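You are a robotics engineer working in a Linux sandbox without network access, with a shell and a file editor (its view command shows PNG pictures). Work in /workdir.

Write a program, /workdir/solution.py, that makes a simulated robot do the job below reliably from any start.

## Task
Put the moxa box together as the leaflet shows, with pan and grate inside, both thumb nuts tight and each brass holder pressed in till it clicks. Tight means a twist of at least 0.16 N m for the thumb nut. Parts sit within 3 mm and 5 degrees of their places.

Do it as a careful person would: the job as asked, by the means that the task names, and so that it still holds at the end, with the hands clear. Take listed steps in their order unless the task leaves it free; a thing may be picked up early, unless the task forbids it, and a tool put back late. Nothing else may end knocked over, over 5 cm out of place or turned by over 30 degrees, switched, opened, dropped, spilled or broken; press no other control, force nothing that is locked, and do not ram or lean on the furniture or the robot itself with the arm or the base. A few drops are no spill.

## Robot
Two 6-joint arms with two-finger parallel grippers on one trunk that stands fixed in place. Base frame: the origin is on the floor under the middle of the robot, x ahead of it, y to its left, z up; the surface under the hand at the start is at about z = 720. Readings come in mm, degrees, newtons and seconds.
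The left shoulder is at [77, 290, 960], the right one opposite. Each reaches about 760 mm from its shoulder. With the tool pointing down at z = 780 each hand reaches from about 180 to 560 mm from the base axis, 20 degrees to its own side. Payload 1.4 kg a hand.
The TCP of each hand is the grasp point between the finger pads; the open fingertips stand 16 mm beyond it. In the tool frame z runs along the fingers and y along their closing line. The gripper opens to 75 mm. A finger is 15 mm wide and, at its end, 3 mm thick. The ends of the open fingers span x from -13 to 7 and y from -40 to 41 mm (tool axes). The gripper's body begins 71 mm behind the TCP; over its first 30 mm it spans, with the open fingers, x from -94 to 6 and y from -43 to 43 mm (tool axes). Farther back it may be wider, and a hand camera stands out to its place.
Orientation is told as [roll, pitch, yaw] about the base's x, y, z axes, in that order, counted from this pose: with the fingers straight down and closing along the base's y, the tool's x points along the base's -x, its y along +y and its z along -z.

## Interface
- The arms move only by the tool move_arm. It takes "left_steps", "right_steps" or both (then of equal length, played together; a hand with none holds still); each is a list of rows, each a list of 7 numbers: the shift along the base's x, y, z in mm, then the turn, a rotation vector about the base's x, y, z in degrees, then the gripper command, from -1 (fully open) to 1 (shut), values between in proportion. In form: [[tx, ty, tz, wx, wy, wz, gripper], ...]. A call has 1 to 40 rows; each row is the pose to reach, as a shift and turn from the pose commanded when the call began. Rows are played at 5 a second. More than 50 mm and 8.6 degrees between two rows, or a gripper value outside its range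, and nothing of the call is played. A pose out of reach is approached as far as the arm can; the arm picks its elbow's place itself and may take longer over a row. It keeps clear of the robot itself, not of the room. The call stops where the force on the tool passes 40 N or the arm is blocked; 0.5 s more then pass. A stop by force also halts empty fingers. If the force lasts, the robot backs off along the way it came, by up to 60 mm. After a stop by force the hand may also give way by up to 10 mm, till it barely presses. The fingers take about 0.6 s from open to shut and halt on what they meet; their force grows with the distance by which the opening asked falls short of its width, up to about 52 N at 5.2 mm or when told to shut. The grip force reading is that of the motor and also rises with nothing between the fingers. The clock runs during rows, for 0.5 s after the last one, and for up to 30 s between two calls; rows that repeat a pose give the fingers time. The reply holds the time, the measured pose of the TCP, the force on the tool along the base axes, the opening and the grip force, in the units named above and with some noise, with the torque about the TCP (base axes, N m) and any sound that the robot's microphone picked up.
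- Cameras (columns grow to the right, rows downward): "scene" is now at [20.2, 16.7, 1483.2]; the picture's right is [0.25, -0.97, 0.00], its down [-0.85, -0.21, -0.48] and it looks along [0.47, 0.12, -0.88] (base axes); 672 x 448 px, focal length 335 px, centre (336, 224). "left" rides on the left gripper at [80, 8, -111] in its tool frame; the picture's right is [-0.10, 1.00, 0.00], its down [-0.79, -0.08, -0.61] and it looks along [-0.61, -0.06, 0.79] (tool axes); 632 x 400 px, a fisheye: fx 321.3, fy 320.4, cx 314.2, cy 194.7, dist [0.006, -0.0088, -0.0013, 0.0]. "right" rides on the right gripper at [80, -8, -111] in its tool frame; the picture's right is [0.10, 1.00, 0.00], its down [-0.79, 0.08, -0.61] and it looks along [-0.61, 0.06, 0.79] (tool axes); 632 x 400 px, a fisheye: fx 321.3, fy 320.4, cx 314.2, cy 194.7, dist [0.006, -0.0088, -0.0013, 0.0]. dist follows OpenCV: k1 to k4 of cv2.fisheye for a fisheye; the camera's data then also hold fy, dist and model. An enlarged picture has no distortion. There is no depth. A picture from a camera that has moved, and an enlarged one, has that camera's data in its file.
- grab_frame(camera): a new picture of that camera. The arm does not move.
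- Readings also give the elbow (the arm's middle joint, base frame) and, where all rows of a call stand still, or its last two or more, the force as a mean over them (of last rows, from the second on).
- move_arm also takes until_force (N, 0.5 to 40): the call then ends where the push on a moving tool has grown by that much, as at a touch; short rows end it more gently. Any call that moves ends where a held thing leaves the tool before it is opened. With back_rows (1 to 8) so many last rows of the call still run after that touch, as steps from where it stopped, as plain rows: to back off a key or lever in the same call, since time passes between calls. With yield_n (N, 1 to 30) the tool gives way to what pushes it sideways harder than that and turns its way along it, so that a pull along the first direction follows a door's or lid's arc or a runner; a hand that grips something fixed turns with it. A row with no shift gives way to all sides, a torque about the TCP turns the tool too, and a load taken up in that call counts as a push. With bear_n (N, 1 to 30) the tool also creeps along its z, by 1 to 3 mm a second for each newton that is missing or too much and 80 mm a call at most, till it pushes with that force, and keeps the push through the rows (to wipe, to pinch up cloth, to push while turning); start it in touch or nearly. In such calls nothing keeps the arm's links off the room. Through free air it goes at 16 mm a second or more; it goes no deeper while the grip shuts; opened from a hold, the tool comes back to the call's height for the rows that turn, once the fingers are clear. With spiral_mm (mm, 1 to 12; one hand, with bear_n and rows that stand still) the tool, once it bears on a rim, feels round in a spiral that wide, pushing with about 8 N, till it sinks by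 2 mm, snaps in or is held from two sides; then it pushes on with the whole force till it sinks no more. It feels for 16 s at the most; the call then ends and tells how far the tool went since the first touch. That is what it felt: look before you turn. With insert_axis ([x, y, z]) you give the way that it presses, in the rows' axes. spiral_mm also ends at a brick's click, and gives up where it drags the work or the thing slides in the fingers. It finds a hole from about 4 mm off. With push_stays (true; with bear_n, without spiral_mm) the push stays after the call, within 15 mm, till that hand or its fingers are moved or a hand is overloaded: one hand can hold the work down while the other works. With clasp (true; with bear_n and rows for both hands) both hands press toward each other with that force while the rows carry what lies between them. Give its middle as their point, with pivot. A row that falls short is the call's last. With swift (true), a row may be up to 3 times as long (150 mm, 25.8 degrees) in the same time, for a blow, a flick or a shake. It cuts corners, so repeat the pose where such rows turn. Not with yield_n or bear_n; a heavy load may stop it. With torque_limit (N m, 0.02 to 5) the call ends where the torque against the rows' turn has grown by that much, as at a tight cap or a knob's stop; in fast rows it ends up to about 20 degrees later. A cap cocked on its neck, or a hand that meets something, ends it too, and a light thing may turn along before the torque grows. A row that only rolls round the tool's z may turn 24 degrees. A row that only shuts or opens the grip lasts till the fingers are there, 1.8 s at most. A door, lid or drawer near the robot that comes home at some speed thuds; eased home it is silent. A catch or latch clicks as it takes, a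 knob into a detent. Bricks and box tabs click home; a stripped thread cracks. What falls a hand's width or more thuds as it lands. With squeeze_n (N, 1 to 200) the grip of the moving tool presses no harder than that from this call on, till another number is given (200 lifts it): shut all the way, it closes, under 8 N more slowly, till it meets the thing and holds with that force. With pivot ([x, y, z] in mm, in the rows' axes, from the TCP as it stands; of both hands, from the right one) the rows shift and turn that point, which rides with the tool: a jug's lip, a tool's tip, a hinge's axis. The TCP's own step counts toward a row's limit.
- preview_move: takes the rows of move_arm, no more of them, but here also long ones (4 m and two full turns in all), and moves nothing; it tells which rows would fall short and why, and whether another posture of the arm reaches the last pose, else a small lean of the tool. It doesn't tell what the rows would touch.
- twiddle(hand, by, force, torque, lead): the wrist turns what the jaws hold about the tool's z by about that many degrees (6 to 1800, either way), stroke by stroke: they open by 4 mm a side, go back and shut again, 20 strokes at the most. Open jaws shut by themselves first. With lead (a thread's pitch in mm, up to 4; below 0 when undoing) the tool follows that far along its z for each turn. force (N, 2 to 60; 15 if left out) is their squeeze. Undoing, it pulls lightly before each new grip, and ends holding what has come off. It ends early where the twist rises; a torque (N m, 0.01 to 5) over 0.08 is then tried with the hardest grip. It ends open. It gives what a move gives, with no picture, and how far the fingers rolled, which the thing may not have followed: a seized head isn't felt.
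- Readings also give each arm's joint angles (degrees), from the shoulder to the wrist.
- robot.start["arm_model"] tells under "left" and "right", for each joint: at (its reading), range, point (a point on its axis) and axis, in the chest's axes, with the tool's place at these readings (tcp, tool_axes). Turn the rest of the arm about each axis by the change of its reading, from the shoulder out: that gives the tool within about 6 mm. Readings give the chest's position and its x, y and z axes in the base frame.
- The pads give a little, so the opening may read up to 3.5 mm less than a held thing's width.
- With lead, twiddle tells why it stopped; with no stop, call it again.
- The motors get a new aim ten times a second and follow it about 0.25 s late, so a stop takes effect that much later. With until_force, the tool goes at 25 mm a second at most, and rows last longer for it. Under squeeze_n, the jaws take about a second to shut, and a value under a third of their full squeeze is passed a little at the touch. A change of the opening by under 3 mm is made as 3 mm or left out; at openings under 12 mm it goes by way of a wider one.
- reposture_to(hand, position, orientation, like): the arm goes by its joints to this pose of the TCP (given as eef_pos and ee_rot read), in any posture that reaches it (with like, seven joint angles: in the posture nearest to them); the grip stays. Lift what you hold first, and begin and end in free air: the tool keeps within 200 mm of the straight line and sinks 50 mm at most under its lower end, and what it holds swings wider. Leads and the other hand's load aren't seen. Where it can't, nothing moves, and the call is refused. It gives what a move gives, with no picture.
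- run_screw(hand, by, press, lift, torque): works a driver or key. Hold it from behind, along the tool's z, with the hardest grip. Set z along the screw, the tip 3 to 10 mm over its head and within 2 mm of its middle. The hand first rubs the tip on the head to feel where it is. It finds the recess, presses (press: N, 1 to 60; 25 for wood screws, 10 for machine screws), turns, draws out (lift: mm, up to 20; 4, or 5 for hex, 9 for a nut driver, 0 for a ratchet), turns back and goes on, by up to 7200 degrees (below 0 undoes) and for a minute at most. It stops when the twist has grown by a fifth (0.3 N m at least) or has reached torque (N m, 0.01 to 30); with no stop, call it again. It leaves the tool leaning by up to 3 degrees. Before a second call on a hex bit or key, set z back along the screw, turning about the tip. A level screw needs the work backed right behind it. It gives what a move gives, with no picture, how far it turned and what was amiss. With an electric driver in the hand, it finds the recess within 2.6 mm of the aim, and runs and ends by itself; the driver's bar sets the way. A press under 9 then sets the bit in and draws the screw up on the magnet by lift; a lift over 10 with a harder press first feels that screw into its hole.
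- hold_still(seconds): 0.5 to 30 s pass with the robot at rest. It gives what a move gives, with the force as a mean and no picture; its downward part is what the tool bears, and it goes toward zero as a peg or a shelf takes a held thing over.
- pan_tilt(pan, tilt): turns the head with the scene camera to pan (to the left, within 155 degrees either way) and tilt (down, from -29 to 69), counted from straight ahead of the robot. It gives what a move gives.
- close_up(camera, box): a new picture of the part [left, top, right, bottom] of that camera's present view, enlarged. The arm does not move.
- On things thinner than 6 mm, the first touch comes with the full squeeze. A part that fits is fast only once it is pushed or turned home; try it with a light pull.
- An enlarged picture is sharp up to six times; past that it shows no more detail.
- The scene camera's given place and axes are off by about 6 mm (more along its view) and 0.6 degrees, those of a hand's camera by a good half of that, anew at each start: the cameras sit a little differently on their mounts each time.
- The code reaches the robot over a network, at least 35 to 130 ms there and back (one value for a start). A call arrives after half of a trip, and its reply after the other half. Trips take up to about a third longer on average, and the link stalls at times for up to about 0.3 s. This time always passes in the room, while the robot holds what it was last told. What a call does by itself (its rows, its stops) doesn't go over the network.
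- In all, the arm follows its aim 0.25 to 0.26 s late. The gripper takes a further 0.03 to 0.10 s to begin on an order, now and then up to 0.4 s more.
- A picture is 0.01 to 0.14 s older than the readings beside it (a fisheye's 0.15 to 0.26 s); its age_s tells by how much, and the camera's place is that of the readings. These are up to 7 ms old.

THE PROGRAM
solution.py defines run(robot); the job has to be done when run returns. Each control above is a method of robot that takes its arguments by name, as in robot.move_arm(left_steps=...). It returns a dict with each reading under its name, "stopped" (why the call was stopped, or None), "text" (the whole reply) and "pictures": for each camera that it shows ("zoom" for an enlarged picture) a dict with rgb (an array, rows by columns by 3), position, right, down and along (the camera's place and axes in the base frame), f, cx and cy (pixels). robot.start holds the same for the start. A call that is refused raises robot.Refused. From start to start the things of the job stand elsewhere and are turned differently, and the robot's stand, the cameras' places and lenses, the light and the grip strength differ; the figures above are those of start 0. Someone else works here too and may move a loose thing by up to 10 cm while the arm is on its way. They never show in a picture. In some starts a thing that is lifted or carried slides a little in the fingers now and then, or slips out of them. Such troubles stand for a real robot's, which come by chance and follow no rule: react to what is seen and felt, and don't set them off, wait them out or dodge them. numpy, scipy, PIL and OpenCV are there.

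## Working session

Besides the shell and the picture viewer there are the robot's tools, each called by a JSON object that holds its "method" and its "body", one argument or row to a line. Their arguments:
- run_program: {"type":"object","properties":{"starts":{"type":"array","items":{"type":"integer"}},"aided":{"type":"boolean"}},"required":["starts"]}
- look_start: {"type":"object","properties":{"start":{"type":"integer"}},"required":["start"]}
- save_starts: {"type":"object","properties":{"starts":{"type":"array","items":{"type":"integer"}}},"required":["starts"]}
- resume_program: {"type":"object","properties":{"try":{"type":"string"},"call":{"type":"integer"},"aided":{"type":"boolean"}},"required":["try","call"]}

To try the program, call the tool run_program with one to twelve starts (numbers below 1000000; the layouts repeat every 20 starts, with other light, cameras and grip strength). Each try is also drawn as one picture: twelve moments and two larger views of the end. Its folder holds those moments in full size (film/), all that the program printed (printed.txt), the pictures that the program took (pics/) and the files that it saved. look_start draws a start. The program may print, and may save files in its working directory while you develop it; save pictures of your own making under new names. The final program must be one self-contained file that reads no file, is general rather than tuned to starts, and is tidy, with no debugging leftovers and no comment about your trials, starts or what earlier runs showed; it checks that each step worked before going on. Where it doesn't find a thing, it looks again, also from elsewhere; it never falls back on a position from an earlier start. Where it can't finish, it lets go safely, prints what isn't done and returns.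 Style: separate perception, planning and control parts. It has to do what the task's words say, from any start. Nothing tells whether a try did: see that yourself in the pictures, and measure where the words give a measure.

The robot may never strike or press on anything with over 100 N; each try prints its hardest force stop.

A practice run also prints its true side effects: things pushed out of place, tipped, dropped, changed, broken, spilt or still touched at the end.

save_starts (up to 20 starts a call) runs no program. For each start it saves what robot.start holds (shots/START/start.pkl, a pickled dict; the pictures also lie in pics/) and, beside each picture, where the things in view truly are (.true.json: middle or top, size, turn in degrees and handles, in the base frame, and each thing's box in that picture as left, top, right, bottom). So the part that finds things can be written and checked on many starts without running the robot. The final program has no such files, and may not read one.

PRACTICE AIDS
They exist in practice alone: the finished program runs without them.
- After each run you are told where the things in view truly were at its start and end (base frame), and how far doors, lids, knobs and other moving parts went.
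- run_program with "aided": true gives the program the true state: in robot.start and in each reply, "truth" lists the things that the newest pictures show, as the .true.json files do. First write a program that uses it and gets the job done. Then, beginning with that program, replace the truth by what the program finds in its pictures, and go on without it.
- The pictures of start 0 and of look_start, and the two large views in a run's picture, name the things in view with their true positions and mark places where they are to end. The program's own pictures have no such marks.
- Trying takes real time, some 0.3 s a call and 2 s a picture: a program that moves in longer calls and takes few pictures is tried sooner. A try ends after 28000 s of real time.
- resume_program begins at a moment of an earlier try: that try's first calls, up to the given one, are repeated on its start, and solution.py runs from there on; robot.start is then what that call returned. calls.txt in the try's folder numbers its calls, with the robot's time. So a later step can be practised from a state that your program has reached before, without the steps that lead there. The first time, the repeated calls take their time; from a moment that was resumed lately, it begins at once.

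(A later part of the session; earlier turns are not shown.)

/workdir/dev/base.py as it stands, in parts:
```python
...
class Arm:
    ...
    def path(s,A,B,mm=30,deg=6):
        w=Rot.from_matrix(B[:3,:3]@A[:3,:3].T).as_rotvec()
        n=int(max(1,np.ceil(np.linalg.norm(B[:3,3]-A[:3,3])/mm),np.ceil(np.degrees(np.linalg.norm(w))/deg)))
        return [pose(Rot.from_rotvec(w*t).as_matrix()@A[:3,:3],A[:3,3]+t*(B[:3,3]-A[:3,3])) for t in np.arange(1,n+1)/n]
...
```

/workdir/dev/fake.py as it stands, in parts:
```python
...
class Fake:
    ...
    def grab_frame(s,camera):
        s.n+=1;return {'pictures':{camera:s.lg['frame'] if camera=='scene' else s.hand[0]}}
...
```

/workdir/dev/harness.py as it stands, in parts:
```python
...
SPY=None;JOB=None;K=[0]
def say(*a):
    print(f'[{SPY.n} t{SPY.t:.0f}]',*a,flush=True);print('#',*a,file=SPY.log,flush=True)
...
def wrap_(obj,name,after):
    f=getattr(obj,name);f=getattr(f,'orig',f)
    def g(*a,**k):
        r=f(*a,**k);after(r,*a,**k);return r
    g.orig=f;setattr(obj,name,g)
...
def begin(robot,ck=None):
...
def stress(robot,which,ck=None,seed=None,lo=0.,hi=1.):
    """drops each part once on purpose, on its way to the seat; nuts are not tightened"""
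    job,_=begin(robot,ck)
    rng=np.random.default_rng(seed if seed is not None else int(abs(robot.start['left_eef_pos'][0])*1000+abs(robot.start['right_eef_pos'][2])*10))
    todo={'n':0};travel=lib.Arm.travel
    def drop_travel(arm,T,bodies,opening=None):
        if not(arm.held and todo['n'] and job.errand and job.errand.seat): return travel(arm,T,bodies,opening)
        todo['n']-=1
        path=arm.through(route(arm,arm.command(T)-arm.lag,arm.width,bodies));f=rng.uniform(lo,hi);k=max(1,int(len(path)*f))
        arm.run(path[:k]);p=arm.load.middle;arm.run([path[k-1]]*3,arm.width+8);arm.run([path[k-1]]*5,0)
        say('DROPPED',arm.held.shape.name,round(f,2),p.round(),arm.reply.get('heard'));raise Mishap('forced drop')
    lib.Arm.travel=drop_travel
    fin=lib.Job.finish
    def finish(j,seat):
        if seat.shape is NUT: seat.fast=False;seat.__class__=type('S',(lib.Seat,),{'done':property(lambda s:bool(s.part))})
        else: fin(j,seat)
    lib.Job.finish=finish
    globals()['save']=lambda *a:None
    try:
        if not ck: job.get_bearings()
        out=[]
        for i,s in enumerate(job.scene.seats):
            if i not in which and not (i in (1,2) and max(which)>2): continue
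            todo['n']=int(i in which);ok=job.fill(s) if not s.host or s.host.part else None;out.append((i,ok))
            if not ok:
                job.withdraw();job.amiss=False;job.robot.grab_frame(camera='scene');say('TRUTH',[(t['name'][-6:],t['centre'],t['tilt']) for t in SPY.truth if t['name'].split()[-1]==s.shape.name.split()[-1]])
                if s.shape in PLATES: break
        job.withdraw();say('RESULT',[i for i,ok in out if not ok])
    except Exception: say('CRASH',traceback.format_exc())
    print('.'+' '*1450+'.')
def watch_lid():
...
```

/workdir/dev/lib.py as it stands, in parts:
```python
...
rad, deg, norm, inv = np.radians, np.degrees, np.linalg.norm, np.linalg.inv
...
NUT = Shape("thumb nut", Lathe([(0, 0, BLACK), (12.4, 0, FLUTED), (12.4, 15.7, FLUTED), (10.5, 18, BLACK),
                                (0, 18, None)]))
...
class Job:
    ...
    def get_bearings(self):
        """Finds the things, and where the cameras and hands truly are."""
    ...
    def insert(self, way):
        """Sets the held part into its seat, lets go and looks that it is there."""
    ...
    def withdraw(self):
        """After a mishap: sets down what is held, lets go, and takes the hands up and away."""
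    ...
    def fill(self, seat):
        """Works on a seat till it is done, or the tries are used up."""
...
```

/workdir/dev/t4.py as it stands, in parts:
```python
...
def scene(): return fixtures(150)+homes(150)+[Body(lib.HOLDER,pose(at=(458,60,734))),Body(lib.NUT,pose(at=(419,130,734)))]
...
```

```bash
cd /workdir && grep -E "^(19[0-9]|20[0-9]|21[0-1]|31[0-9]|32[0-9]) t" runs/043_start300/calls.log | sed 's/  */ /g' | cut -c1-170; grep -h firm runs/03[78]*/printed.txt | awk '{print $4,$5,$6}' | tr '\n' '|'
```

```text
190 t438.3 left 6 {'squeeze_n': 17} [564.3, 64.5, 829.5] [-3.9, -44.2, 42.1] F [1.1, -0.6, 0.8] M [0.03, 0.02, 0.0] w 23.7 14.6 
191 t444.3 left 19 {'torque_limit': 0.13} [566.1, 77.7, 827.0] [-2.7, -45.3, -86.1] F [-4.7, 0.4, 1.7] M [0.01, -0.05, 0.18] w 23.6 14.2 
192 t449.7 left 22 {} [564.5, 64.8, 828.3] [-3.7, -44.1, 41.9] F [3.3, -2.8, 0.5] M [0.06, 0.01, 0.02] w 36.6 0.1 
193 t451.5 left 3 {'squeeze_n': 200} [564.1, 64.3, 827.6] [-3.6, -44.1, 41.8] F [-0.4, 1.2, 0.1] M [0.12, -0.02, -0.11] w 23.6 51.8 
194 t453.1 left 4 {} [564.3, 65.2, 827.8] [-3.7, -44.6, 39.5] F [0.3, -1.8, 1.0] M [-0.01, -0.08, -0.03] w 23.2 52.0 
195 t454.7 left 4 {} [564.3, 66.0, 827.7] [-3.6, -44.8, 36.6] F [1.4, -1.0, 1.4] M [0.01, -0.08, 0.03] w 23.2 52.4 
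196 t456.4 left 4 {} [563.9, 66.1, 827.7] [-3.9, -45.0, 34.1] F [0.1, 0.3, 2.2] M [-0.09, -0.2, -0.02] w 23.2 52.5 
197 t458.0 left 4 {} [563.6, 66.5, 827.8] [-3.9, -45.1, 31.3] F [0.8, 0.5, -0.2] M [-0.11, -0.18, -0.03] w 23.2 51.6 
198 t459.6 left 4 {} [563.5, 66.9, 827.9] [-3.8, -45.0, 28.3] F [-0.2, -0.5, 1.6] M [-0.13, -0.15, 0.07] w 23.2 52.4 
199 t461.6 left 6 {'squeeze_n': 17} [563.3, 66.8, 827.9] [-3.9, -45.2, 27.9] F [-0.3, -0.8, 0.5] M [-0.08, -0.02, 0.08] w 23.7 17.8 
200 t467.5 left 17 {'torque_limit': 0.13} [566.2, 81.6, 824.6] [-3.0, -44.3, -85.5] F [-5.3, 0.1, 1.5] M [0.07, -0.14, 0.2] w 24.4 14.9 
201 t472.7 left 22 {} [563.2, 64.9, 829.1] [-3.9, -44.1, 42.2] F [-1.1, 0.5, -0.5] M [0.0, 0.01, 0.01] w 36.4 0.1 
202 t474.3 left 3 {'squeeze_n': 200} [564.3, 64.3, 828.7] [-4.2, -44.0, 42.4] F [-0.9, 0.3, 0.5] M [0.11, 0.01, -0.02] w 23.6 52.0 
203 t475.9 left 4 {} [564.1, 64.9, 828.8] [-4.6, -44.7, 40.4] F [0.5, -0.8, 2.4] M [-0.01, -0.03, 0.15] w 23.6 52.2 
204 t477.5 left 4 {} [564.4, 66.1, 828.8] [-4.4, -45.2, 37.7] F [-0.1, -0.3, 0.8] M [-0.03, -0.03, 0.08] w 23.6 51.9 
205 t479.1 left 4 {} [564.1, 66.5, 828.8] [-4.5, -45.2, 34.7] F [0.0, -0.7, 2.0] M [-0.05, 0.0, 0.17] w 23.4 52.4 
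206 t480.8 left 4 {} [563.7, 67.2, 828.9] [-4.2, -45.1, 31.5] F [1.3, -0.9, 1.0] M [0.04, 0.02, 0.11] w 23.6 52.2 
207 t482.4 left 4 {} [563.3, 67.1, 829.0] [-4.2, -45.2, 28.2] F [0.8, -1.8, 2.3] M [-0.01, -0.08, 0.02] w 23.2 52.1 
208 t484.0 left 4 {} [562.8, 67.2, 829.1] [-4.4, -45.3, 25.8] F [-0.5, -0.3, 1.7] M [-0.24, -0.07, 0.08] w 23.1 52.4 
209 t485.6 left 4 {} [562.4, 67.5, 829.0] [-4.5, -45.3, 23.2] F [-1.0, -0.2, 0.7] M [-0.02, 0.09, 0.29] w 23.1 52.0 
210 t487.2 left 4 {} [562.2, 67.8, 829.1] [-4.3, -45.4, 20.1] F [-0.7, -1.7, 1.3] M [0.18, 0.03, 0.39] w 23.1 52.3 
211 t488.4 left 2 {} [562.0, 67.5, 829.4] [-4.3, -45.5, 20.1] F [0.4, -1.0, 0.2] M [0.1, -0.11, 0.08] w 23.1 52.4 
310 t799.7 left 6 {'squeeze_n': 17} [571.3, 226.9, 832.1] [-1.9, -19.6, 70.6] F [-1.0, -0.8, -1.1] M [-0.02, -0.1, -0.02] w 24.0 14.5 
311 t804.9 left 22 {'torque_limit': 0.13} [568.0, 232.8, 830.6] [-0.7, -20.6, -80.0] F [-0.6, -1.3, 1.1] M [0.03, -0.02, 0.05] w 24.0 14.6 
312 t811.0 left 26 {} [572.7, 227.1, 833.7] [-2.2, -19.5, 70.8] F [1.8, -0.2, -0.3] M [-0.02, 0.01, -0.02] w 37.0 0.0 
313 t813.9 left 6 {'squeeze_n': 17} [571.4, 227.1, 832.3] [-1.7, -19.7, 70.5] F [-1.5, 0.5, 0.8] M [0.0, -0.08, -0.03] w 24.0 14.8 
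314 t819.2 left 22 {'torque_limit': 0.13} [567.6, 233.1, 830.1] [-0.6, -20.6, -79.2] F [-2.7, 0.7, 3.1] M [0.0, 0.0, 0.08] w 24.1 15.8 
315 t825.0 left 25 {} [572.7, 226.6, 833.8] [-2.1, -19.7, 70.4] F [-3.3, 1.0, 0.2] M [0.01, -0.02, 0.03] w 36.1 0.0 
316 t826.6 left 3 {'squeeze_n': 200} [571.0, 227.2, 833.5] [-1.9, -19.8, 70.4] F [1.7, -0.9, 0.3] M [0.09, 0.13, 0.05] w 23.8 52.1 
317 t828.4 left 4 {} [570.9, 227.2, 833.5] [-1.9, -19.8, 69.0] F [1.5, -0.6, 2.0] M [0.04, 0.06, 0.19] w 23.8 51.7 
318 t830.0 left 4 {} [570.8, 227.1, 833.5] [-2.0, -20.0, 66.1] F [1.1, -0.8, 1.3] M [-0.08, -0.15, 0.2] w 23.8 52.3 
319 t831.6 left 4 {} [570.7, 227.2, 833.5] [-2.1, -20.1, 63.6] F [0.7, -0.7, 1.9] M [-0.01, 0.0, 0.24] w 23.8 51.7 
320 t833.2 left 4 {} [570.6, 227.3, 833.4] [-2.2, -20.0, 60.8] F [0.2, 0.4, 0.9] M [-0.11, -0.14, 0.31] w 23.8 52.2 
321 t834.9 left 4 {} [570.5, 227.3, 833.4] [-2.3, -20.0, 58.1] F [0.3, -0.6, 0.6] M [0.07, 0.07, 0.34] w 23.8 52.1 
322 t836.5 left 4 {} [570.6, 227.1, 833.4] [-2.3, -20.0, 54.8] F [0.9, -0.2, 2.2] M [-0.08, -0.07, 0.21] w 23.8 52.1 
323 t838.1 left 4 {} [570.5, 226.7, 833.7] [-2.4, -20.2, 51.7] F [2.5, -1.0, 0.5] M [0.01, 0.05, 0.2] w 23.8 52.3 
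324 t839.7 left 4 {} [570.5, 227.7, 833.3] [-2.2, -20.5, 48.0] F [1.5, -0.1, 2.5] M [0.03, 0.05, 0.12] w 23.7 51.9 
325 t841.4 left 4 {} [570.4, 227.6, 833.2] [-1.9, -20.4, 44.8] F [-0.2, -0.6, 0.5] M [-0.04, -0.1, 0.06] w 23.6 52.0 
326 t843.0 left 4 {} [570.7, 228.0, 833.2] [-2.0, -20.5, 41.4] F [0.3, -0.2, 1.3] M [-0.13, -0.09, 0.0] w 23.2 51.7 
327 t844.7 left 4 {} [570.8, 228.1, 833.0] [-1.8, -20.6, 39.2] F [0.6, 0.2, 1.0] M [0.0, -0.09, 0.18] w 22.9 51.7 
328 t846.2 left 4 {} [570.8, 228.0, 833.0] [-2.3, -20.7, 37.4] F [-0.3, -1.0, 2.6] M [0.08, 0.06, 0.38] w 22.9 52.0 
329 t847.5 left 2 {} [570.8, 228.0, 833.0] [-2.3, -21.0, 37.5] F [0.2, -0.6, -1.2] M [0.18, 0.06, 0.07] w 22.9 52.0 
True 21 0.34|False 15 0.05|True 12 0.34|False 15 0.05|True 24 0.36|True 33 0.35|True 21 0.4|False 15 0.05|True 12 0.34|True 27 0.35|False 15 0.04|True 18 0.37|True 30 0.33|True 12 0.36|True 33 0.35|True 12 0.36|True 33 0.34|True 12 0.41|True 39 0.33|True 15 0.34|False 15 0.06|True 15 0.34|True 9 0.36|True 45 0.39|True 12 0.36|False 15 0.05|True 27 0.33|True 15 0.37|True 27 0.33|True 24 0.36|True 45 0.33|False 15 0.05|False 15 0.06|True 9 0.37|False 45 0.3|True 18 0.36|True 9 0.34|True 45 0.37|True 24 0.35|False 15 0.07|True 9 0.34|True 18 0.35|True 21 0.39|False 15 0.07|True 9 0.34|True 21 0.35|True 12 0.34|
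```

```bash
cd /workdir && cat >> dev/harness.py <<'EOF'
def nutrun(robot,ck,first=3,last=5):
    """logs the nut's true yaw against the twist that is read, and tightens each nut a second time"""
    job,_=begin(robot,ck);raw=SPY.r;st={}
    try:
        if not ck: job.get_bearings()
        def yaw(p):
            r=raw.grab_frame(camera='scene');tr=r['truth']['things'] if isinstance(r['truth'],dict) else r['truth']
            if not any(t['name']=='thumb nut' and norm(p-t['centre'])<40 for t in tr):
                r=raw.grab_frame(camera='left');tr=r['truth']['things'] if isinstance(r['truth'],dict) else r['truth']
            return next((t['yaw'] for t in tr if t['name']=='thumb nut' and norm(p-t['centre'])<40),None)
        wrap_(lib.Arm,'twist',lambda r,arm,about:say('TW',round(r,2),yaw(about),arm.width))
        for s in job.scene.seats[first:last]:
            job.fill(s)
            if s.shape is NUT: say('AGAIN');s.fast=False;job.fill(s)
        job.withdraw();say('RESULT',[int(s.done) for s in job.scene.seats])
    except Exception: say('CRASH',traceback.format_exc())
    print('.\n'*750)
EOF
cat > solution.py <<'EOF'
import sys; sys.path.insert(0,'/workdir/dev'); import harness as H
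def run(robot): H.nutrun(robot,None,2,5)
EOF
sed -i "s/print('.\\\\n'\*750)/print('-'*1500)/; s/print('.'+' '\*1450+'.')/print('-'*1500)/" dev/harness.py; tail -2 dev/harness.py
```

```text
    except Exception: say('CRASH',traceback.format_exc())
    print('-'*1500)
```

{"method": "run_program", "body": {
  "starts": [301,302,317,318],
  "aided": true
}}

```text
start 301: the program ran to its end; ended at 716 s after 319 calls; force stops 0; side effects: none; picture: runs/044_start301/film.png
truly, at the start (base frame, mm): ash pan middle [388.0, 340.0, 743.0], turned -90.0 degrees; ember grate middle [393.0, 500.0, 743.0], turned -90.0 degrees; moxa box lid middle [543.0, 400.0, 752.0], turned -90.0 degrees; moxa stick middle [478.0, -55.0, 779.0], turned -90.0 degrees; moxa stick middle [478.0, -118.0, 779.0], turned -90.0 degrees; moxa stick middle [478.0, -181.0, 779.0], turned -90.0 degrees; moxa stick middle [478.0, -244.0, 779.0], turned -90.0 degrees; thumb nut middle [309.0, 262.0, 729.0], turned -103.0 degrees; thumb nut middle [440.0, 154.0, 743.0], turned 19.0 degrees; brass holder middle [297.0, 36.0, 734.0], turned -64.0 degrees; brass holder middle [575.0, 27.0, 750.0], turned -11.0 degrees; brass holder middle [575.0, -164.0, 750.0], turned -95.0 degrees; brass holder middle [343.0, -309.0, 734.0], turned 145.0 degrees; moxa box work board middle [488.0, 150.0, 736.0], turned -90.0 degrees; moxa box middle [568.0, 150.0, 775.0], turned -90.0 degrees
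truly, at the end (base frame, mm): ash pan middle [388.0, 340.0, 743.0], turned -90.0 degrees; ember grate middle [393.0, 500.0, 743.0], turned -90.0 degrees; moxa box lid middle [567.0, 151.0, 812.0], turned -90.0 degrees; moxa stick middle [478.0, -55.0, 779.0], turned -90.0 degrees; moxa stick middle [478.0, -118.0, 779.0], turned -90.0 degrees; moxa stick middle [478.0, -181.0, 779.0], turned -90.0 degrees; moxa stick middle [478.0, -244.0, 779.0], turned -90.0 degrees; thumb nut middle [567.0, 71.0, 813.0], turned 167.0 degrees; thumb nut middle [568.0, 229.0, 813.0], turned 18.0 degrees; brass holder middle [297.0, 36.0, 734.0], turned -64.0 degrees; brass holder middle [575.0, 27.0, 750.0], turned -11.0 degrees; brass holder middle [575.0, -164.0, 750.0], turned -95.0 degrees; brass holder middle [343.0, -309.0, 734.0], turned 145.0 degrees
679] TW 0.34 20.0 23.8
[268 t680] TW 0.35 20.0 23.8
[268 t680] firm True 12 0.34
[272 t685] pose True rest [ 0.1 -0.4  0.7] [0.11 0.03 0.21]
[273 t685] seated thumb nut OK m0.78 n84 moved [ 1.3 -0.1  0.2] [ 0.5 -0.4  0. ] err[ 0.3 -0.   0.2] tilt 0.7/0 yaw -90.0/20.0
[274 t690] FILLED thumb nut
[274 t690] CHECKPOINT 4
[274 t690] AGAIN
[274 t690] TURN l mb nut [577. 229.] t0 g0.1 pick az66 ln20 c1.4+0.4 -> seat az-84 ln20 c1.3+0.4 bend34 150
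[276 t695] pose True rest [ 0.5 -0.8  1.5] [-0.02 -0.   -0.01]
[277 t699] settle [-0.5 -0.2  0.1] [0.  0.  0.1] lag [ 0.1  0.3  0.1 -0.2 -0.2 -0.1]
[280 t703] TW 0.21 19.0 23.8
[281 t705] TW 0.34 19.0 23.8
[282 t706] TW 0.34 18.0 23.8
[282 t706] firm True 9 0.34
[286 t711] pose True rest [ 0.3 -1.3  0.5] [0.06 0.1  0.11]
[287 t711] seated thumb nut OK m0.80 n87 moved [1.5 0.3 0. ] [ 0.3 -0.3  0. ] err[1.5 0.3 0. ] tilt 0.5/0 yaw -90.0/18.0
[288 t716] FILLED thumb nut
[288 t716] CHECKPOINT 4
[288 t716] RESULT [0, 0, 1, 1, 1, 0, 0, 0, 0, 0, 0, 0, 0]
------------------------------------------------------------------------------------------------------------------------------------------------------------------------------------------------------------------------------------------------------------------------------------------------------------------------------------------------------------------------------------------------------------------------------------------------------------------------------------------------------------------------------------------------------------------------------------------------------------------------------------------------------------------------------------------------------------------------------------------------------------------------------------------------------------------------------------------------------------------------------------------------------------------------------------------------------------------------------------------------------------------------------------------------------------------------------------------------------------------------------------------------------------------------------------------------------------------------------------------------------------------------------------------------------------------------------------------------------------------------------------------------------------------------------------------------------------------------------------------------------------------------------------------------------------

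start 302: the program ran to its end; ended at 995 s after 479 calls; force stops 1, the hardest at 40 N; side effects: none; picture: runs/044_start302/film.png
truly, at the start (base frame, mm): ash pan middle [388.0, 390.0, 743.0], turned -90.0 degrees; ember grate middle [393.0, 550.0, 743.0], turned -90.0 degrees; moxa box lid middle [543.0, 450.0, 752.0], turned -90.0 degrees; moxa stick middle [478.0, -5.0, 779.0], turned -90.0 degrees; moxa stick middle [478.0, -68.0, 779.0], turned -90.0 degrees; moxa stick middle [478.0, -131.0, 779.0], turned -90.0 degrees; moxa stick middle [478.0, -194.0, 779.0], turned -90.0 degrees; thumb nut middle [365.0, 227.0, 743.0], turned 37.0 degrees; thumb nut middle [314.0, 210.0, 734.0], turned 30.0 degrees; brass holder middle [333.0, 46.0, 750.0], turned 117.0 degrees; brass holder middle [473.0, 39.0, 750.0], turned -29.0 degrees; brass holder middle [308.0, 128.0, 736.0], turned 8.0 degrees; brass holder middle [301.0, -229.0, 736.0], turned -21.0 degrees; moxa box work board middle [488.0, 200.0, 736.0], turned -90.0 degrees; moxa box middle [568.0, 200.0, 775.0], turned -90.0 degrees
truly, at the end (base frame, mm): ash pan middle [388.0, 390.0, 743.0], turned -90.0 degrees; ember grate middle [393.0, 550.0, 743.0], turned -90.0 degrees; moxa box lid middle [567.0, 201.0, 812.0], turned -91.0 degrees; moxa stick middle [478.0, -5.0, 779.0], turned -90.0 degrees; moxa stick middle [478.0, -68.0, 779.0], turned -90.0 degrees; moxa stick middle [478.0, -131.0, 779.0], turned -90.0 degrees; moxa stick middle [478.0, -194.0, 779.0], turned -90.0 degrees; thumb nut middle [567.0, 121.0, 813.0], turned -5.0 degrees; thumb nut middle [569.0, 279.0, 813.0], turned -82.0 degrees; brass holder middle [333.0, 46.0, 750.0], turned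 117.0 degrees; brass holder middle [473.0, 39.0, 750.0], turned -29.0 degrees; brass holder middle [308.0, 128.0, 736.0], turned 8.0 degrees; brass holder middle [301.0, -229.0, 736.0], turned -21.0 degrees
34 -78.0 23.7
[429 t959] TW 0.34 -80.0 23.7
[429 t959] firm True 12 0.34
[433 t964] pose True rest [ 0.1 -0.7  0.3] [0.14 0.1  0.23]
[434 t964] seated thumb nut OK m0.78 n81 moved [ 1.3 -0.6  0.4] [ 0.7 -1.1  0. ] err[ 1.3 -0.6  0.4] tilt 1.3/0 yaw -90.0/-80.0
[435 t969] FILLED thumb nut
[435 t969] CHECKPOINT 4
[435 t969] AGAIN
[435 t969] TURN l mb nut [557. 270.] t0 g0.1 pick az75 ln20 c1.3+0.4 -> seat az-75 ln20 c0.7+0.4 bend37 150
[437 t975] pose True rest [ 0.1 -1.7  0.2] [0.18 0.1  0.04]
[438 t978] settle [-0.1  0.  -0.4] [0.1 0.  0. ] lag [ 0.1  0.3  0.1 -0.2 -0.2 -0.1]
[441 t982] TW 0.24 -80.0 23.5
[442 t984] TW 0.35 -81.0 23.5
[443 t986] TW 0.38 -82.0 23.5
[443 t986] firm True 9 0.37
[447 t991] pose True rest [-0.3 -0.9  0.3] [0.2  0.03 0.13]
[448 t991] seated thumb nut OK m0.81 n84 moved [ 1.5 -0.5  0.1] [ 0.6 -0.6  0. ] err[ 0.5 -0.5  0.1] tilt 0.8/0 yaw -90.0/-82.0
[449 t995] FILLED thumb nut
[449 t995] CHECKPOINT 4
[449 t995] RESULT [0, 0, 1, 1, 1, 0, 0, 0, 0, 0, 0, 0, 0]
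------------------------------------------------------------------------------------------------------------------------------------------------------------------------------------------------------------------------------------------------------------------------------------------------------------------------------------------------------------------------------------------------------------------------------------------------------------------------------------------------------------------------------------------------------------------------------------------------------------------------------------------------------------------------------------------------------------------------------------------------------------------------------------------------------------------------------------------------------------------------------------------------------------------------------------------------------------------------------------------------------------------------------------------------------------------------------------------------------------------------------------------------------------------------------------------------------------------------------------------------------------------------------------------------------------------------------------------------------------------------------------------------------------------------------------------------------------------------------------------------------------------------------------------------------------

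start 317: the program ran to its end; ended at 854 s after 374 calls; force stops 0; side effects: none; picture: runs/044_start317/film.png
truly, at the start (base frame, mm): ash pan middle [388.0, 240.0, 743.0], turned -90.0 degrees; ember grate middle [393.0, 400.0, 743.0], turned -90.0 degrees; moxa box lid middle [543.0, 300.0, 752.0], turned -90.0 degrees; moxa stick middle [478.0, -155.0, 779.0], turned -90.0 degrees; moxa stick middle [478.0, -218.0, 779.0], turned -90.0 degrees; moxa stick middle [478.0, -281.0, 779.0], turned -90.0 degrees; moxa stick middle [478.0, -344.0, 779.0], turned -90.0 degrees; thumb nut middle [301.0, 16.0, 732.0], turned -75.0 degrees; thumb nut middle [314.0, 105.0, 729.0], turned 171.0 degrees; brass holder middle [288.0, -162.0, 734.0], turned 92.0 degrees; brass holder middle [391.0, -175.0, 750.0], turned -111.0 degrees; brass holder middle [427.0, -67.0, 750.0], turned 168.0 degrees; brass holder middle [336.0, -358.0, 750.0], turned 124.0 degrees; moxa box work board middle [488.0, 50.0, 736.0], turned -90.0 degrees
truly, at the end (base frame, mm): ash pan middle [388.0, 240.0, 743.0], turned -90.0 degrees; ember grate middle [393.0, 400.0, 743.0], turned -90.0 degrees; moxa box lid middle [567.0, 50.0, 812.0], turned -90.0 degrees; moxa stick middle [478.0, -155.0, 779.0], turned -90.0 degrees; moxa stick middle [478.0, -218.0, 779.0], turned -90.0 degrees; moxa stick middle [478.0, -281.0, 779.0], turned -90.0 degrees; moxa stick middle [478.0, -344.0, 779.0], turned -90.0 degrees; thumb nut middle [568.0, 129.0, 813.0], turned -5.0 degrees; thumb nut middle [567.0, -29.0, 813.0], turned 111.0 degrees; brass holder middle [288.0, -162.0, 734.0], turned 92.0 degrees; brass holder middle [391.0, -175.0, 750.0], turned -111.0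 degrees; brass holder middle [427.0, -67.0, 750.0], turned 168.0 degrees; brass holder middle [336.0, -358.0, 750.0], turned 124.0 degrees
816] TW 0.35 5.0 24.0
[334 t818] TW 0.31 2.0 24.0
[335 t819] TW 0.4 -1.0 24.0
[335 t819] firm True 15 0.38
[339 t824] pose True rest [-0.1 -0.5  0.4] [ 0.19  0.11 -0.05]
[340 t824] seated thumb nut OK m0.88 n91 moved [0.9 0.3 0.4] [-0.1 -0.1 -0. ] err[0.9 0.3 0.4] tilt 0.2/0 yaw -90.0/-1.0
[342 t829] FILLED thumb nut
[342 t829] CHECKPOINT 4
[342 t829] AGAIN
[342 t829] TURN l mb nut [573. 144.] t0 g0.2 pick az52 ln40 c1.6+0.3 -> seat az-90 ln40 c1.7+0.3 bend31 142
[344 t835] pose True rest [-0.2  0.   0.2] [0.16 0.11 0.05]
[345 t838] settle [-0.   0.9  1.5] [-0.1 -0.1  0.1] lag [ 0.1  0.3  0.1 -0.2 -0.2 -0.1]
[348 t842] TW 0.33 -2.0 23.7
[349 t844] TW 0.38 -5.0 23.7
[349 t844] firm True 6 0.35
[353 t849] pose True rest [-0.5 -0.6  0.3] [0.23 0.03 0.04]
[354 t849] seated thumb nut OK m0.84 n92 moved [ 0.9 -0.2  0.6] [-0.1  0.2 -0. ] err[ 0.9 -0.2  0.6] tilt 0.2/0 yaw -90.0/-5.0
[355 t854] FILLED thumb nut
[355 t854] CHECKPOINT 4
[355 t854] RESULT [0, 0, 1, 1, 1, 0, 0, 0, 0, 0, 0, 0, 0]
-------------------------------------------------------------------------------------------------------------------------------------------------------------------------------------------------------------------------------------------------------------------------------------------------------------------------------------------------------------------------------------------------------------------------------------------------------------------------------------------------------------------------------------------------------------------------------------------------------------------------------------------------------------------------------------------------------------------------------------------------------------------------------------------------------------------------------------------------------------------------------------------------------------------------------------------------------------------------------------------------------------------------------------------------------------------------------------------------------------------------------------------------------------------------------------------------------------------------------------------------------------------------------------------------------------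-----------------------------------------------------------------------------------------------------------------------------------------------------------------------------------------------------------------------------------------------

start 318: the program ran to its end; ended at 701 s after 299 calls; force stops 0; side effects: none; picture: runs/044_start318/film.png
truly, at the start (base frame, mm): ash pan middle [388.0, 340.0, 743.0], turned -90.0 degrees; ember grate middle [393.0, 500.0, 743.0], turned -90.0 degrees; moxa box lid middle [543.0, 400.0, 752.0], turned -90.0 degrees; moxa stick middle [478.0, -55.0, 779.0], turned -90.0 degrees; moxa stick middle [478.0, -118.0, 779.0], turned -90.0 degrees; moxa stick middle [478.0, -181.0, 779.0], turned -90.0 degrees; moxa stick middle [478.0, -244.0, 779.0], turned -90.0 degrees; thumb nut middle [337.0, 117.0, 743.0], turned -73.0 degrees; thumb nut middle [400.0, 194.0, 743.0], turned 66.0 degrees; brass holder middle [244.0, -72.0, 734.0], turned -114.0 degrees; brass holder middle [265.0, -238.0, 736.0], turned -15.0 degrees; brass holder middle [557.0, -140.0, 750.0], turned 13.0 degrees; brass holder middle [349.0, -337.0, 736.0], turned 60.0 degrees; moxa box work board middle [488.0, 150.0, 736.0], turned -90.0 degrees; moxa box middle [568.0, 150.0, 775.0], turned -90.0 degrees
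truly, at the end (base frame, mm): ash pan middle [388.0, 340.0, 743.0], turned -90.0 degrees; ember grate middle [393.0, 500.0, 743.0], turned -90.0 degrees; moxa box lid middle [569.0, 151.0, 812.0], turned -90.0 degrees; moxa stick middle [478.0, -55.0, 779.0], turned -90.0 degrees; moxa stick middle [478.0, -118.0, 779.0], turned -90.0 degrees; moxa stick middle [478.0, -181.0, 779.0], turned -90.0 degrees; moxa stick middle [478.0, -244.0, 779.0], turned -90.0 degrees; thumb nut middle [567.0, 71.0, 813.0], turned -82.0 degrees; thumb nut middle [568.0, 229.0, 813.0], turned 51.0 degrees; brass holder middle [244.0, -72.0, 734.0], turned -114.0 degrees; brass holder middle [265.0, -238.0, 736.0], turned -15.0 degrees; brass holder middle [557.0, -140.0, 750.0], turned 13.0 degrees; brass holder middle [349.0, -337.0, 736.0], turned 60.0 degrees
9.0 23.7
[260 t662] TW 0.25 56.0 23.7
[261 t664] TW 0.45 54.0 23.7
[261 t664] firm True 12 0.35
[265 t668] pose True rest [-0.1 -1.1  0.4] [ 0.15  0.17 -0.06]
[266 t668] seated thumb nut OK m0.81 n83 moved [ 0.7  1.  -0.9] [ 0.6 -0.  -0. ] err[ 0.7  1.  -1. ] tilt 0.6/0 yaw -90.0/54.0
[267 t673] FILLED thumb nut
[267 t673] CHECKPOINT 4
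[267 t673] AGAIN
[267 t673] TURN l mb nut [563. 218.] t0 g0.1 pick az67 ln25 c2.2+0.3 -> seat az-83 ln25 c1.8+0.3 bend32 150
[269 t679] pose True rest [-0.2 -1.3  0.7] [ 0.16  0.19 -0.11]
[271 t686] settle [ 0.  -0.6  0.4] [-0.1  0.3  0. ] lag [ 0.2  0.3 -0.1  0.  -0.1 -0.1]
[274 t690] TW 0.35 53.0 23.1
[275 t691] TW 0.4 51.0 23.1
[275 t691] firm True 6 0.38
[279 t696] pose True rest [-0.6 -1.4  0.4] [ 0.12  0.1  -0.07]
[280 t696] seated thumb nut OK m0.83 n82 moved [ 0.3  1.1 -0.4] [ 0.3 -0.  -0. ] err[ 0.3  1.1 -0.4] tilt 0.3/0 yaw -90.0/51.0
[281 t701] FILLED thumb nut
[281 t701] CHECKPOINT 4
[281 t701] RESULT [0, 0, 1, 1, 1, 0, 0, 0, 0, 0, 0, 0, 0]
------------------------------------------------------------------------------------------------------------------------------------------------------------------------------------------------------------------------------------------------------------------------------------------------------------------------------------------------------------------------------------------------------------------------------------------------------------------------------------------------------------------------------------------------------------------------------------------------------------------------------------------------------------------------------------------------------------------------------------------------------------------------------------------------------------------------------------------------------------------------------------------------------------------------------------------------------------------------------------------------------------------------------------------------------------------------------------------------------------------------------------------------------------------------------------------------------------------------------------------------------------------------------------------------------------------------------------------------------------------------------------------------------------------------------------------------------------------------------------------------------------------------------------------------------------
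```

```bash
cd /workdir; for d in runs/044*; do echo; echo "== $d"; grep -E "TW|firm|AGAIN|MISHAP|CRASH" $d/printed.txt | sed 's/^\[[^]]*\]//' | awk '/TW/{printf "%s@%d ",$2,$3;next}{print}'; done
```

```text
== runs/044_start301
0.09@-171 0.1@-174 0.02@-176 0.07@-179 0.12@-180 0.12@-180 0.08@179 0.19@177 0.21@176 0.36@174 0.36@171  firm True 33 0.36
 AGAIN
0.14@171 0.06@171 0.13@171 0.23@171 0.23@171 0.23@171 0.14@171 0.09@171 0.13@170 0.24@170 0.19@170 0.34@169 0.35@166  firm True 39 0.35
0.22@25 0.22@22 0.34@20 0.35@20  firm True 12 0.34
 AGAIN
0.21@19 0.34@19 0.34@18  firm True 9 0.34

== runs/044_start302
 MISHAP the left arm was stopped: stopped in row 5 (left hand): the force on the tool passed its limit at 40 N (the readings are from after the stop); the commanded pose is now the measured one
0.07@29 0.08@26 0.11@23 0.07@20 0.13@17 0.11@14 0.12@11 0.23@9 0.17@6 0.35@4 0.5@1  firm True 33 0.43
 AGAIN
0.13@1 0.13@1 0.13@1 0.28@1 0.12@1 0.21@1 0.19@1 0.24@1 0.12@1 0.27@0 0.31@-3 0.39@-5  firm True 36 0.35
0.21@-74 0.22@-76 0.34@-78 0.34@-80  firm True 12 0.34
 AGAIN
0.24@-80 0.35@-81 0.38@-82  firm True 9 0.37

== runs/044_start317
0.18@125 0.06@123 0.36@120 0.32@117  firm True 12 0.34
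 AGAIN
0.25@116 0.32@113 0.36@110  firm True 9 0.34
 MISHAP the thumb nut isn't where it was
0.02@49 0.04@46 0.04@43 0.04@40 0.05@37  firm False 15 0.05
0.22@11 0.26@8 0.35@5 0.31@2 0.4@-1  firm True 15 0.38
 AGAIN
0.33@-2 0.38@-5  firm True 6 0.35

== runs/044_start318
0.12@-68 0.2@-71 0.18@-74 0.21@-76 0.3@-79 0.46@-82  firm True 18 0.38
 AGAIN
0.11@-82 0.04@-82 0.08@-82 0.08@-82 0.37@-82 0.53@-82  firm True 18 0.45
0.21@61 0.17@59 0.25@56 0.45@54  firm True 12 0.35
 AGAIN
0.35@53 0.4@51  firm True 6 0.38
```

```bash
cd /workdir && grep -n "stopped in row" runs/044_start302/calls.log | head -2 | cut -c1-50; n=$(grep -n "stopped in row" runs/044_start302/calls.log | head -1 | cut -d: -f1); sed -n "$((n-22)),$((n+40))p" runs/044_start302/calls.log | grep -vE "grab_frame|close_up|# pose" | sed 's/  */ /g' | cut -c1-190
```

```text
169:129 t188.3 left 24 {} [563.3, 127.8, 819.5] [-
170:# MISHAP the left arm was stopped: stopped in 
114 t156.7 left 13 {} [559.9, 124.2, 844.7] [-0.4, -24.3, -26.3] F [-1.1, 0.9, 0.1] M [-0.02, -0.01, -0.01] w 23.7 50.8 
115 t159.9 left 13 {} [559.8, 121.7, 845.2] [-0.1, -24.4, -26.6] F [-1.3, 0.8, -0.7] M [0.01, 0.03, -0.01] w 23.7 51.0 
# settle [0.8 0.9 0.5] [-0.2 0.1 -0.1] lag [ 0.1 0.4 -0.2 -0. -0.3 0. ]
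116 t161.8 left 6 {} [562.5, 122.8, 835.6] [-0.5, -24.8, -26.3] F [0.7, -0.5, 2.2] M [0.14, -0.06, 0.02] w 23.7 51.5 
117 t162.8 left 2 {} [562.4, 122.3, 835.4] [-0.6, -24.8, -26.3] F [0.0, 0.1, 3.2] M [0.0, -0.01, -0.01] w 23.7 51.1 
# lower short -0.2 [-1.8 0.3]
118 t163.8 left 2 {} [562.4, 122.6, 835.9] [-0.5, -24.9, -26.4] F [-0.1, 0.2, 0.8] M [0.03, 0.04, 0.01] w 23.7 51.3 
119 t165.2 left 3 {} [562.6, 122.2, 835.8] [-0.5, -24.9, -26.4] F [1.1, -0.8, -0.5] M [0.02, 0.02, 0.04] w 32.8 0.0 
120 t167.8 left 10 {} [560.9, 122.8, 871.3] [-0.5, -24.5, -26.4] F [0.3, 0.0, -0.3] M [-0.05, 0.02, 0.02] w 32.8 0.0 
# seated thumb nut OK m0.83 n81 moved [-0.4 -0. 0.6] [ 0.1 -0.8 0. ] err[-0.4 -0. 0.6] tilt 0.9/0 yaw -90.0/19.0
# TURN l mb nut [558. 112.] t0 g0.2 pick az53 ln45 c1.5+1.0 -> seat az-90 ln45 c0.8+0.3 bend35 142
123 t174.1 left 19 {} [564.9, 114.4, 875.9] [-2.0, -45.4, 56.4] F [-0.3, 0.8, -0.4] M [-0.03, 0.01, 0.05] w 36.8 0.1 
125 t177.6 left 13 {} [565.3, 112.8, 849.0] [-2.5, -45.4, 56.6] F [-1.7, 0.9, 0.2] M [-0.02, 0.03, -0.01] w 36.8 0.0 
# settle [0.4 0.3 1. ] [ 0.1 -0.3 -0.2] lag [-0.1 0.3 0.1 -0.2 0.2 -0.1]
126 t179.4 left 6 {} [565.9, 112.4, 829.6] [-2.8, -45.5, 56.8] F [0.5, -0.3, -0.5] M [-0.03, 0.02, -0.01] w 36.8 0.0 
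127 t182.0 left 6 {'squeeze_n': 17} [565.4, 112.5, 828.2] [-2.4, -45.8, 56.4] F [1.0, -1.5, -0.3] M [0.07, 0.01, 0.04] w 24.1 14.2 
128 t186.8 left 21 {} [565.6, 128.5, 822.9] [-3.0, -43.1, -85.5] F [1.6, 0.9, 2.5] M [0.08, 0.06, 0.06] w 24.4 14.0 
129 t188.3 left 24 {} [563.3, 127.8, 819.5] [-4.1, -43.4, -84.7] F [0.2, -1.0, 0.1] M [0.02, 0.02, 0.0] w 36.3 0.1 stopped in row 5 (left hand): the force on the tool passed its limit at 40 
# MISHAP the left arm was stopped: stopped in row 5 (left hand): the force on the tool passed its limit at 40 N (the readings are from after the stop); the commanded pose is now the measured
130 t189.6 left 3 {} [563.2, 127.7, 819.6] [-4.1, -43.4, -84.7] F [-0.5, -0.5, -0.2] M [-0.02, 0.01, -0.01] w 36.3 0.1 stops so far: 1, the hardest at 40 N
131 t192.4 left 11 {} [564.6, 128.0, 877.8] [-3.5, -43.5, -85.2] F [-1.2, -0.1, 0.5] M [-0.01, 0.0, 0.03] w 36.3 0.1 stops so far: 1, the hardest at 40 N
132 t197.2 left 20 {} [241.8, 531.9, 1033.3] [0.9, -8.6, 22.3] F [0.3, 1.2, -0.1] M [-0.01, 0.01, 0.01] w 36.3 0.1 stops so far: 1, the hardest at 40 N
133 reposture_to {'hand': 'left', 'position': [241.33352569102448, 529.8735893900551, 1033.1958433849338], 'orientation': [0.9594526192400449, -8.50737514206134, 22.570180277147365], 'like':
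# TURN l mb nut [558. 112.] t0 g0.2 pick az45 ln40 c2.0+0.3 -> seat az-90 ln40 c1.4+0.3 bend32 135
134 t204.0 left 21 {} [566.0, 115.2, 875.4] [-2.2, -40.5, 48.9] F [0.5, 0.1, -0.5] M [0.0, 0.02, -0.01] w 36.3 0.0 stops so far: 1, the hardest at 40 N
# seated thumb nut OK m0.83 n86 moved [0.4 0.3 1. ] [-0.1 0.1 -0. ] err[0.4 1.3 0.6] tilt 0.2/0 yaw -90.0/-123.0
138 t206.6 left 6 {} [565.4, 113.7, 875.9] [-2.1, -40.6, 49.1] F [-0.4, -0.4, -0.4] M [0.02, -0.01, -0.02] w 36.3 0.0 stops so far: 1, the hardest at 40 N
140 t210.0 left 13 {} [564.3, 112.0, 849.0] [-2.3, -40.9, 49.1] F [-0.3, 0.4, 1.0] M [0.03, -0.02, 0.04] w 36.3 0.1 stops so far: 1, the hardest at 40 N
# settle [ 0.1 0.3 -0.2] [-0. 0.1 -0.1] lag [ 0.1 0.3 0.1 -0.2 -0.2 -0.1]
141 t211.8 left 6 {} [564.5, 112.1, 829.4] [-2.5, -40.9, 49.2] F [1.6, -1.6, 1.0] M [0.02, 0.01, -0.03] w 36.3 0.1 stops so far: 1, the hardest at 40 N
142 t214.4 left 6 {'squeeze_n': 17} [563.4, 112.2, 825.3] [-2.2, -40.6, 49.1] F [-1.1, 0.8, -0.6] M [0.04, 0.0, -0.01] w 24.1 14.0 stops so far: 1, the hardest at 40 N
143 t219.1 left 20 {} [565.3, 131.0, 820.5] [-2.5, -37.7, -85.5] F [-5.0, -0.3, 1.6] M [0.01, -0.14, 0.04] w 23.9 15.0 stops so far: 1, the hardest at 40 N
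144 t224.3 left 23 {} [563.9, 112.7, 827.2] [-2.3, -40.3, 49.0] F [-0.6, 0.7, 0.0] M [-0.03, -0.01, 0.01] w 37.0 0.1 stops so far: 1, the hardest at 40 N
145 t226.9 left 6 {'squeeze_n': 17} [564.7, 112.7, 825.1] [-2.4, -40.5, 49.3] F [0.5, -0.7, -0.5] M [0.02, 0.02, 0.02] w 24.1 13.9 stops so far: 1, the hardest at 40 N
146 t231.6 left 20 {} [565.2, 128.1, 820.5] [-2.4, -37.8, -85.9] F [-4.2, 2.0, 1.2] M [0.0, -0.02, 0.02] w 24.1 14.0 stops so far: 1, the hardest at 40 N
147 t236.8 left 23 {} [563.7, 113.5, 826.8] [-1.9, -40.3, 48.7] F [-1.4, 0.1, -0.5] M [-0.05, 0.01, -0.02] w 36.1 0.1 stops so far: 1, the hardest at 40 N
148 t239.6 left 6 {'squeeze_n': 17} [564.2, 112.4, 826.1] [-2.2, -40.4, 49.1] F [-0.5, 1.1, 0.1] M [-0.03, -0.04, -0.02] w 23.9 14.1 stops so far: 1, the hardest at 40 N
149 t244.5 left 20 {} [565.4, 128.8, 821.4] [-2.4, -38.1, -85.8] F [-4.8, 1.4, 1.2] M [-0.04, -0.14, 0.07] w 23.9 15.2 stops so far: 1, the hardest at 40 N
150 t249.7 left 23 {} [563.9, 113.6, 827.5] [-2.3, -40.3, 49.1] F [-0.7, 0.2, 0.1] M [0.02, 0.0, -0.04] w 37.0 0.1 stops so far: 1, the hardest at 40 N
151 t252.3 left 6 {'squeeze_n': 17} [564.3, 112.4, 825.4] [-2.5, -40.8, 49.3] F [-0.8, 1.0, 0.4] M [-0.03, 0.0, 0.0] w 24.1 14.1 stops so far: 1, the hardest at 40 N
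152 t256.9 left 20 {} [565.2, 128.6, 820.7] [-2.3, -38.1, -86.0] F [-4.3, 0.0, 0.5] M [-0.03, 0.0, 0.06] w 24.1 14.4 stops so far: 1, the hardest at 40 N
153 t262.1 left 23 {} [564.3, 112.6, 827.5] [-2.1, -40.4, 48.7] F [0.0, -0.1, -0.5] M [0.0, 0.0, -0.04] w 36.1 0.0 stops so far: 1, the hardest at 40 N
154 t264.9 left 6 {'squeeze_n': 17} [564.7, 112.7, 826.7] [-2.3, -40.5, 49.3] F [0.2, 0.5, 0.3] M [0.0, 0.02, -0.01] w 23.9 13.7 stops so far: 1, the hardest at 40 N
155 t269.7 left 20 {} [565.3, 128.3, 821.3] [-2.5, -38.2, -85.6] F [-5.5, 0.7, 1.2] M [0.0, -0.17, 0.03] w 23.9 13.4 stops so far: 1, the hardest at 40 N
156 t274.9 left 23 {} [563.5, 113.6, 827.3] [-2.0, -40.4, 48.8] F [-0.7, 0.8, 0.2] M [0.0, -0.02, -0.01] w 37.0 0.1 stops so far: 1, the hardest at 40 N
157 t277.5 left 6 {'squeeze_n': 17} [564.3, 112.7, 826.0] [-2.7, -40.8, 49.1] F [2.3, -0.2, 0.9] M [0.02, 0.13, -0.06] w 24.1 14.0 stops so far: 1, the hardest at 40 N
158 t282.1 left 20 {} [564.4, 126.1, 821.1] [-2.5, -38.2, -85.8] F [-5.2, 0.1, 1.9] M [-0.06, -0.16, 0.02] w 24.1 14.3 stops so far: 1, the hardest at 40 N
159 t287.4 left 23 {} [565.5, 113.7, 828.2] [-2.4, -40.5, 49.4] F [2.8, -2.0, -0.8] M [0.04, -0.03, 0.0] w 36.1 0.0 stops so far: 1, the hardest at 40 N
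160 t290.2 left 6 {'squeeze_n': 17} [564.7, 112.6, 825.4] [-2.1, -40.5, 49.2] F [-1.0, 1.0, 1.0] M [-0.05, -0.01, -0.02] w 23.7 14.6 stops so far: 1, the hardest at 40 N
161 t294.8 left 20 {} [565.1, 127.8, 821.1] [-2.3, -38.1, -86.0] F [1.8, 0.1, 1.3] M [-0.05, -0.1, 0.05] w 23.7 15.1 stops so far: 1, the hardest at 40 N
162 t300.0 left 23 {} [563.1, 113.9, 828.5] [-2.3, -40.2, 49.0] F [-1.0, 1.4, -0.2] M [-0.04, -0.01, 0.03] w 36.8 0.1 stops so far: 1, the hardest at 40 N
```

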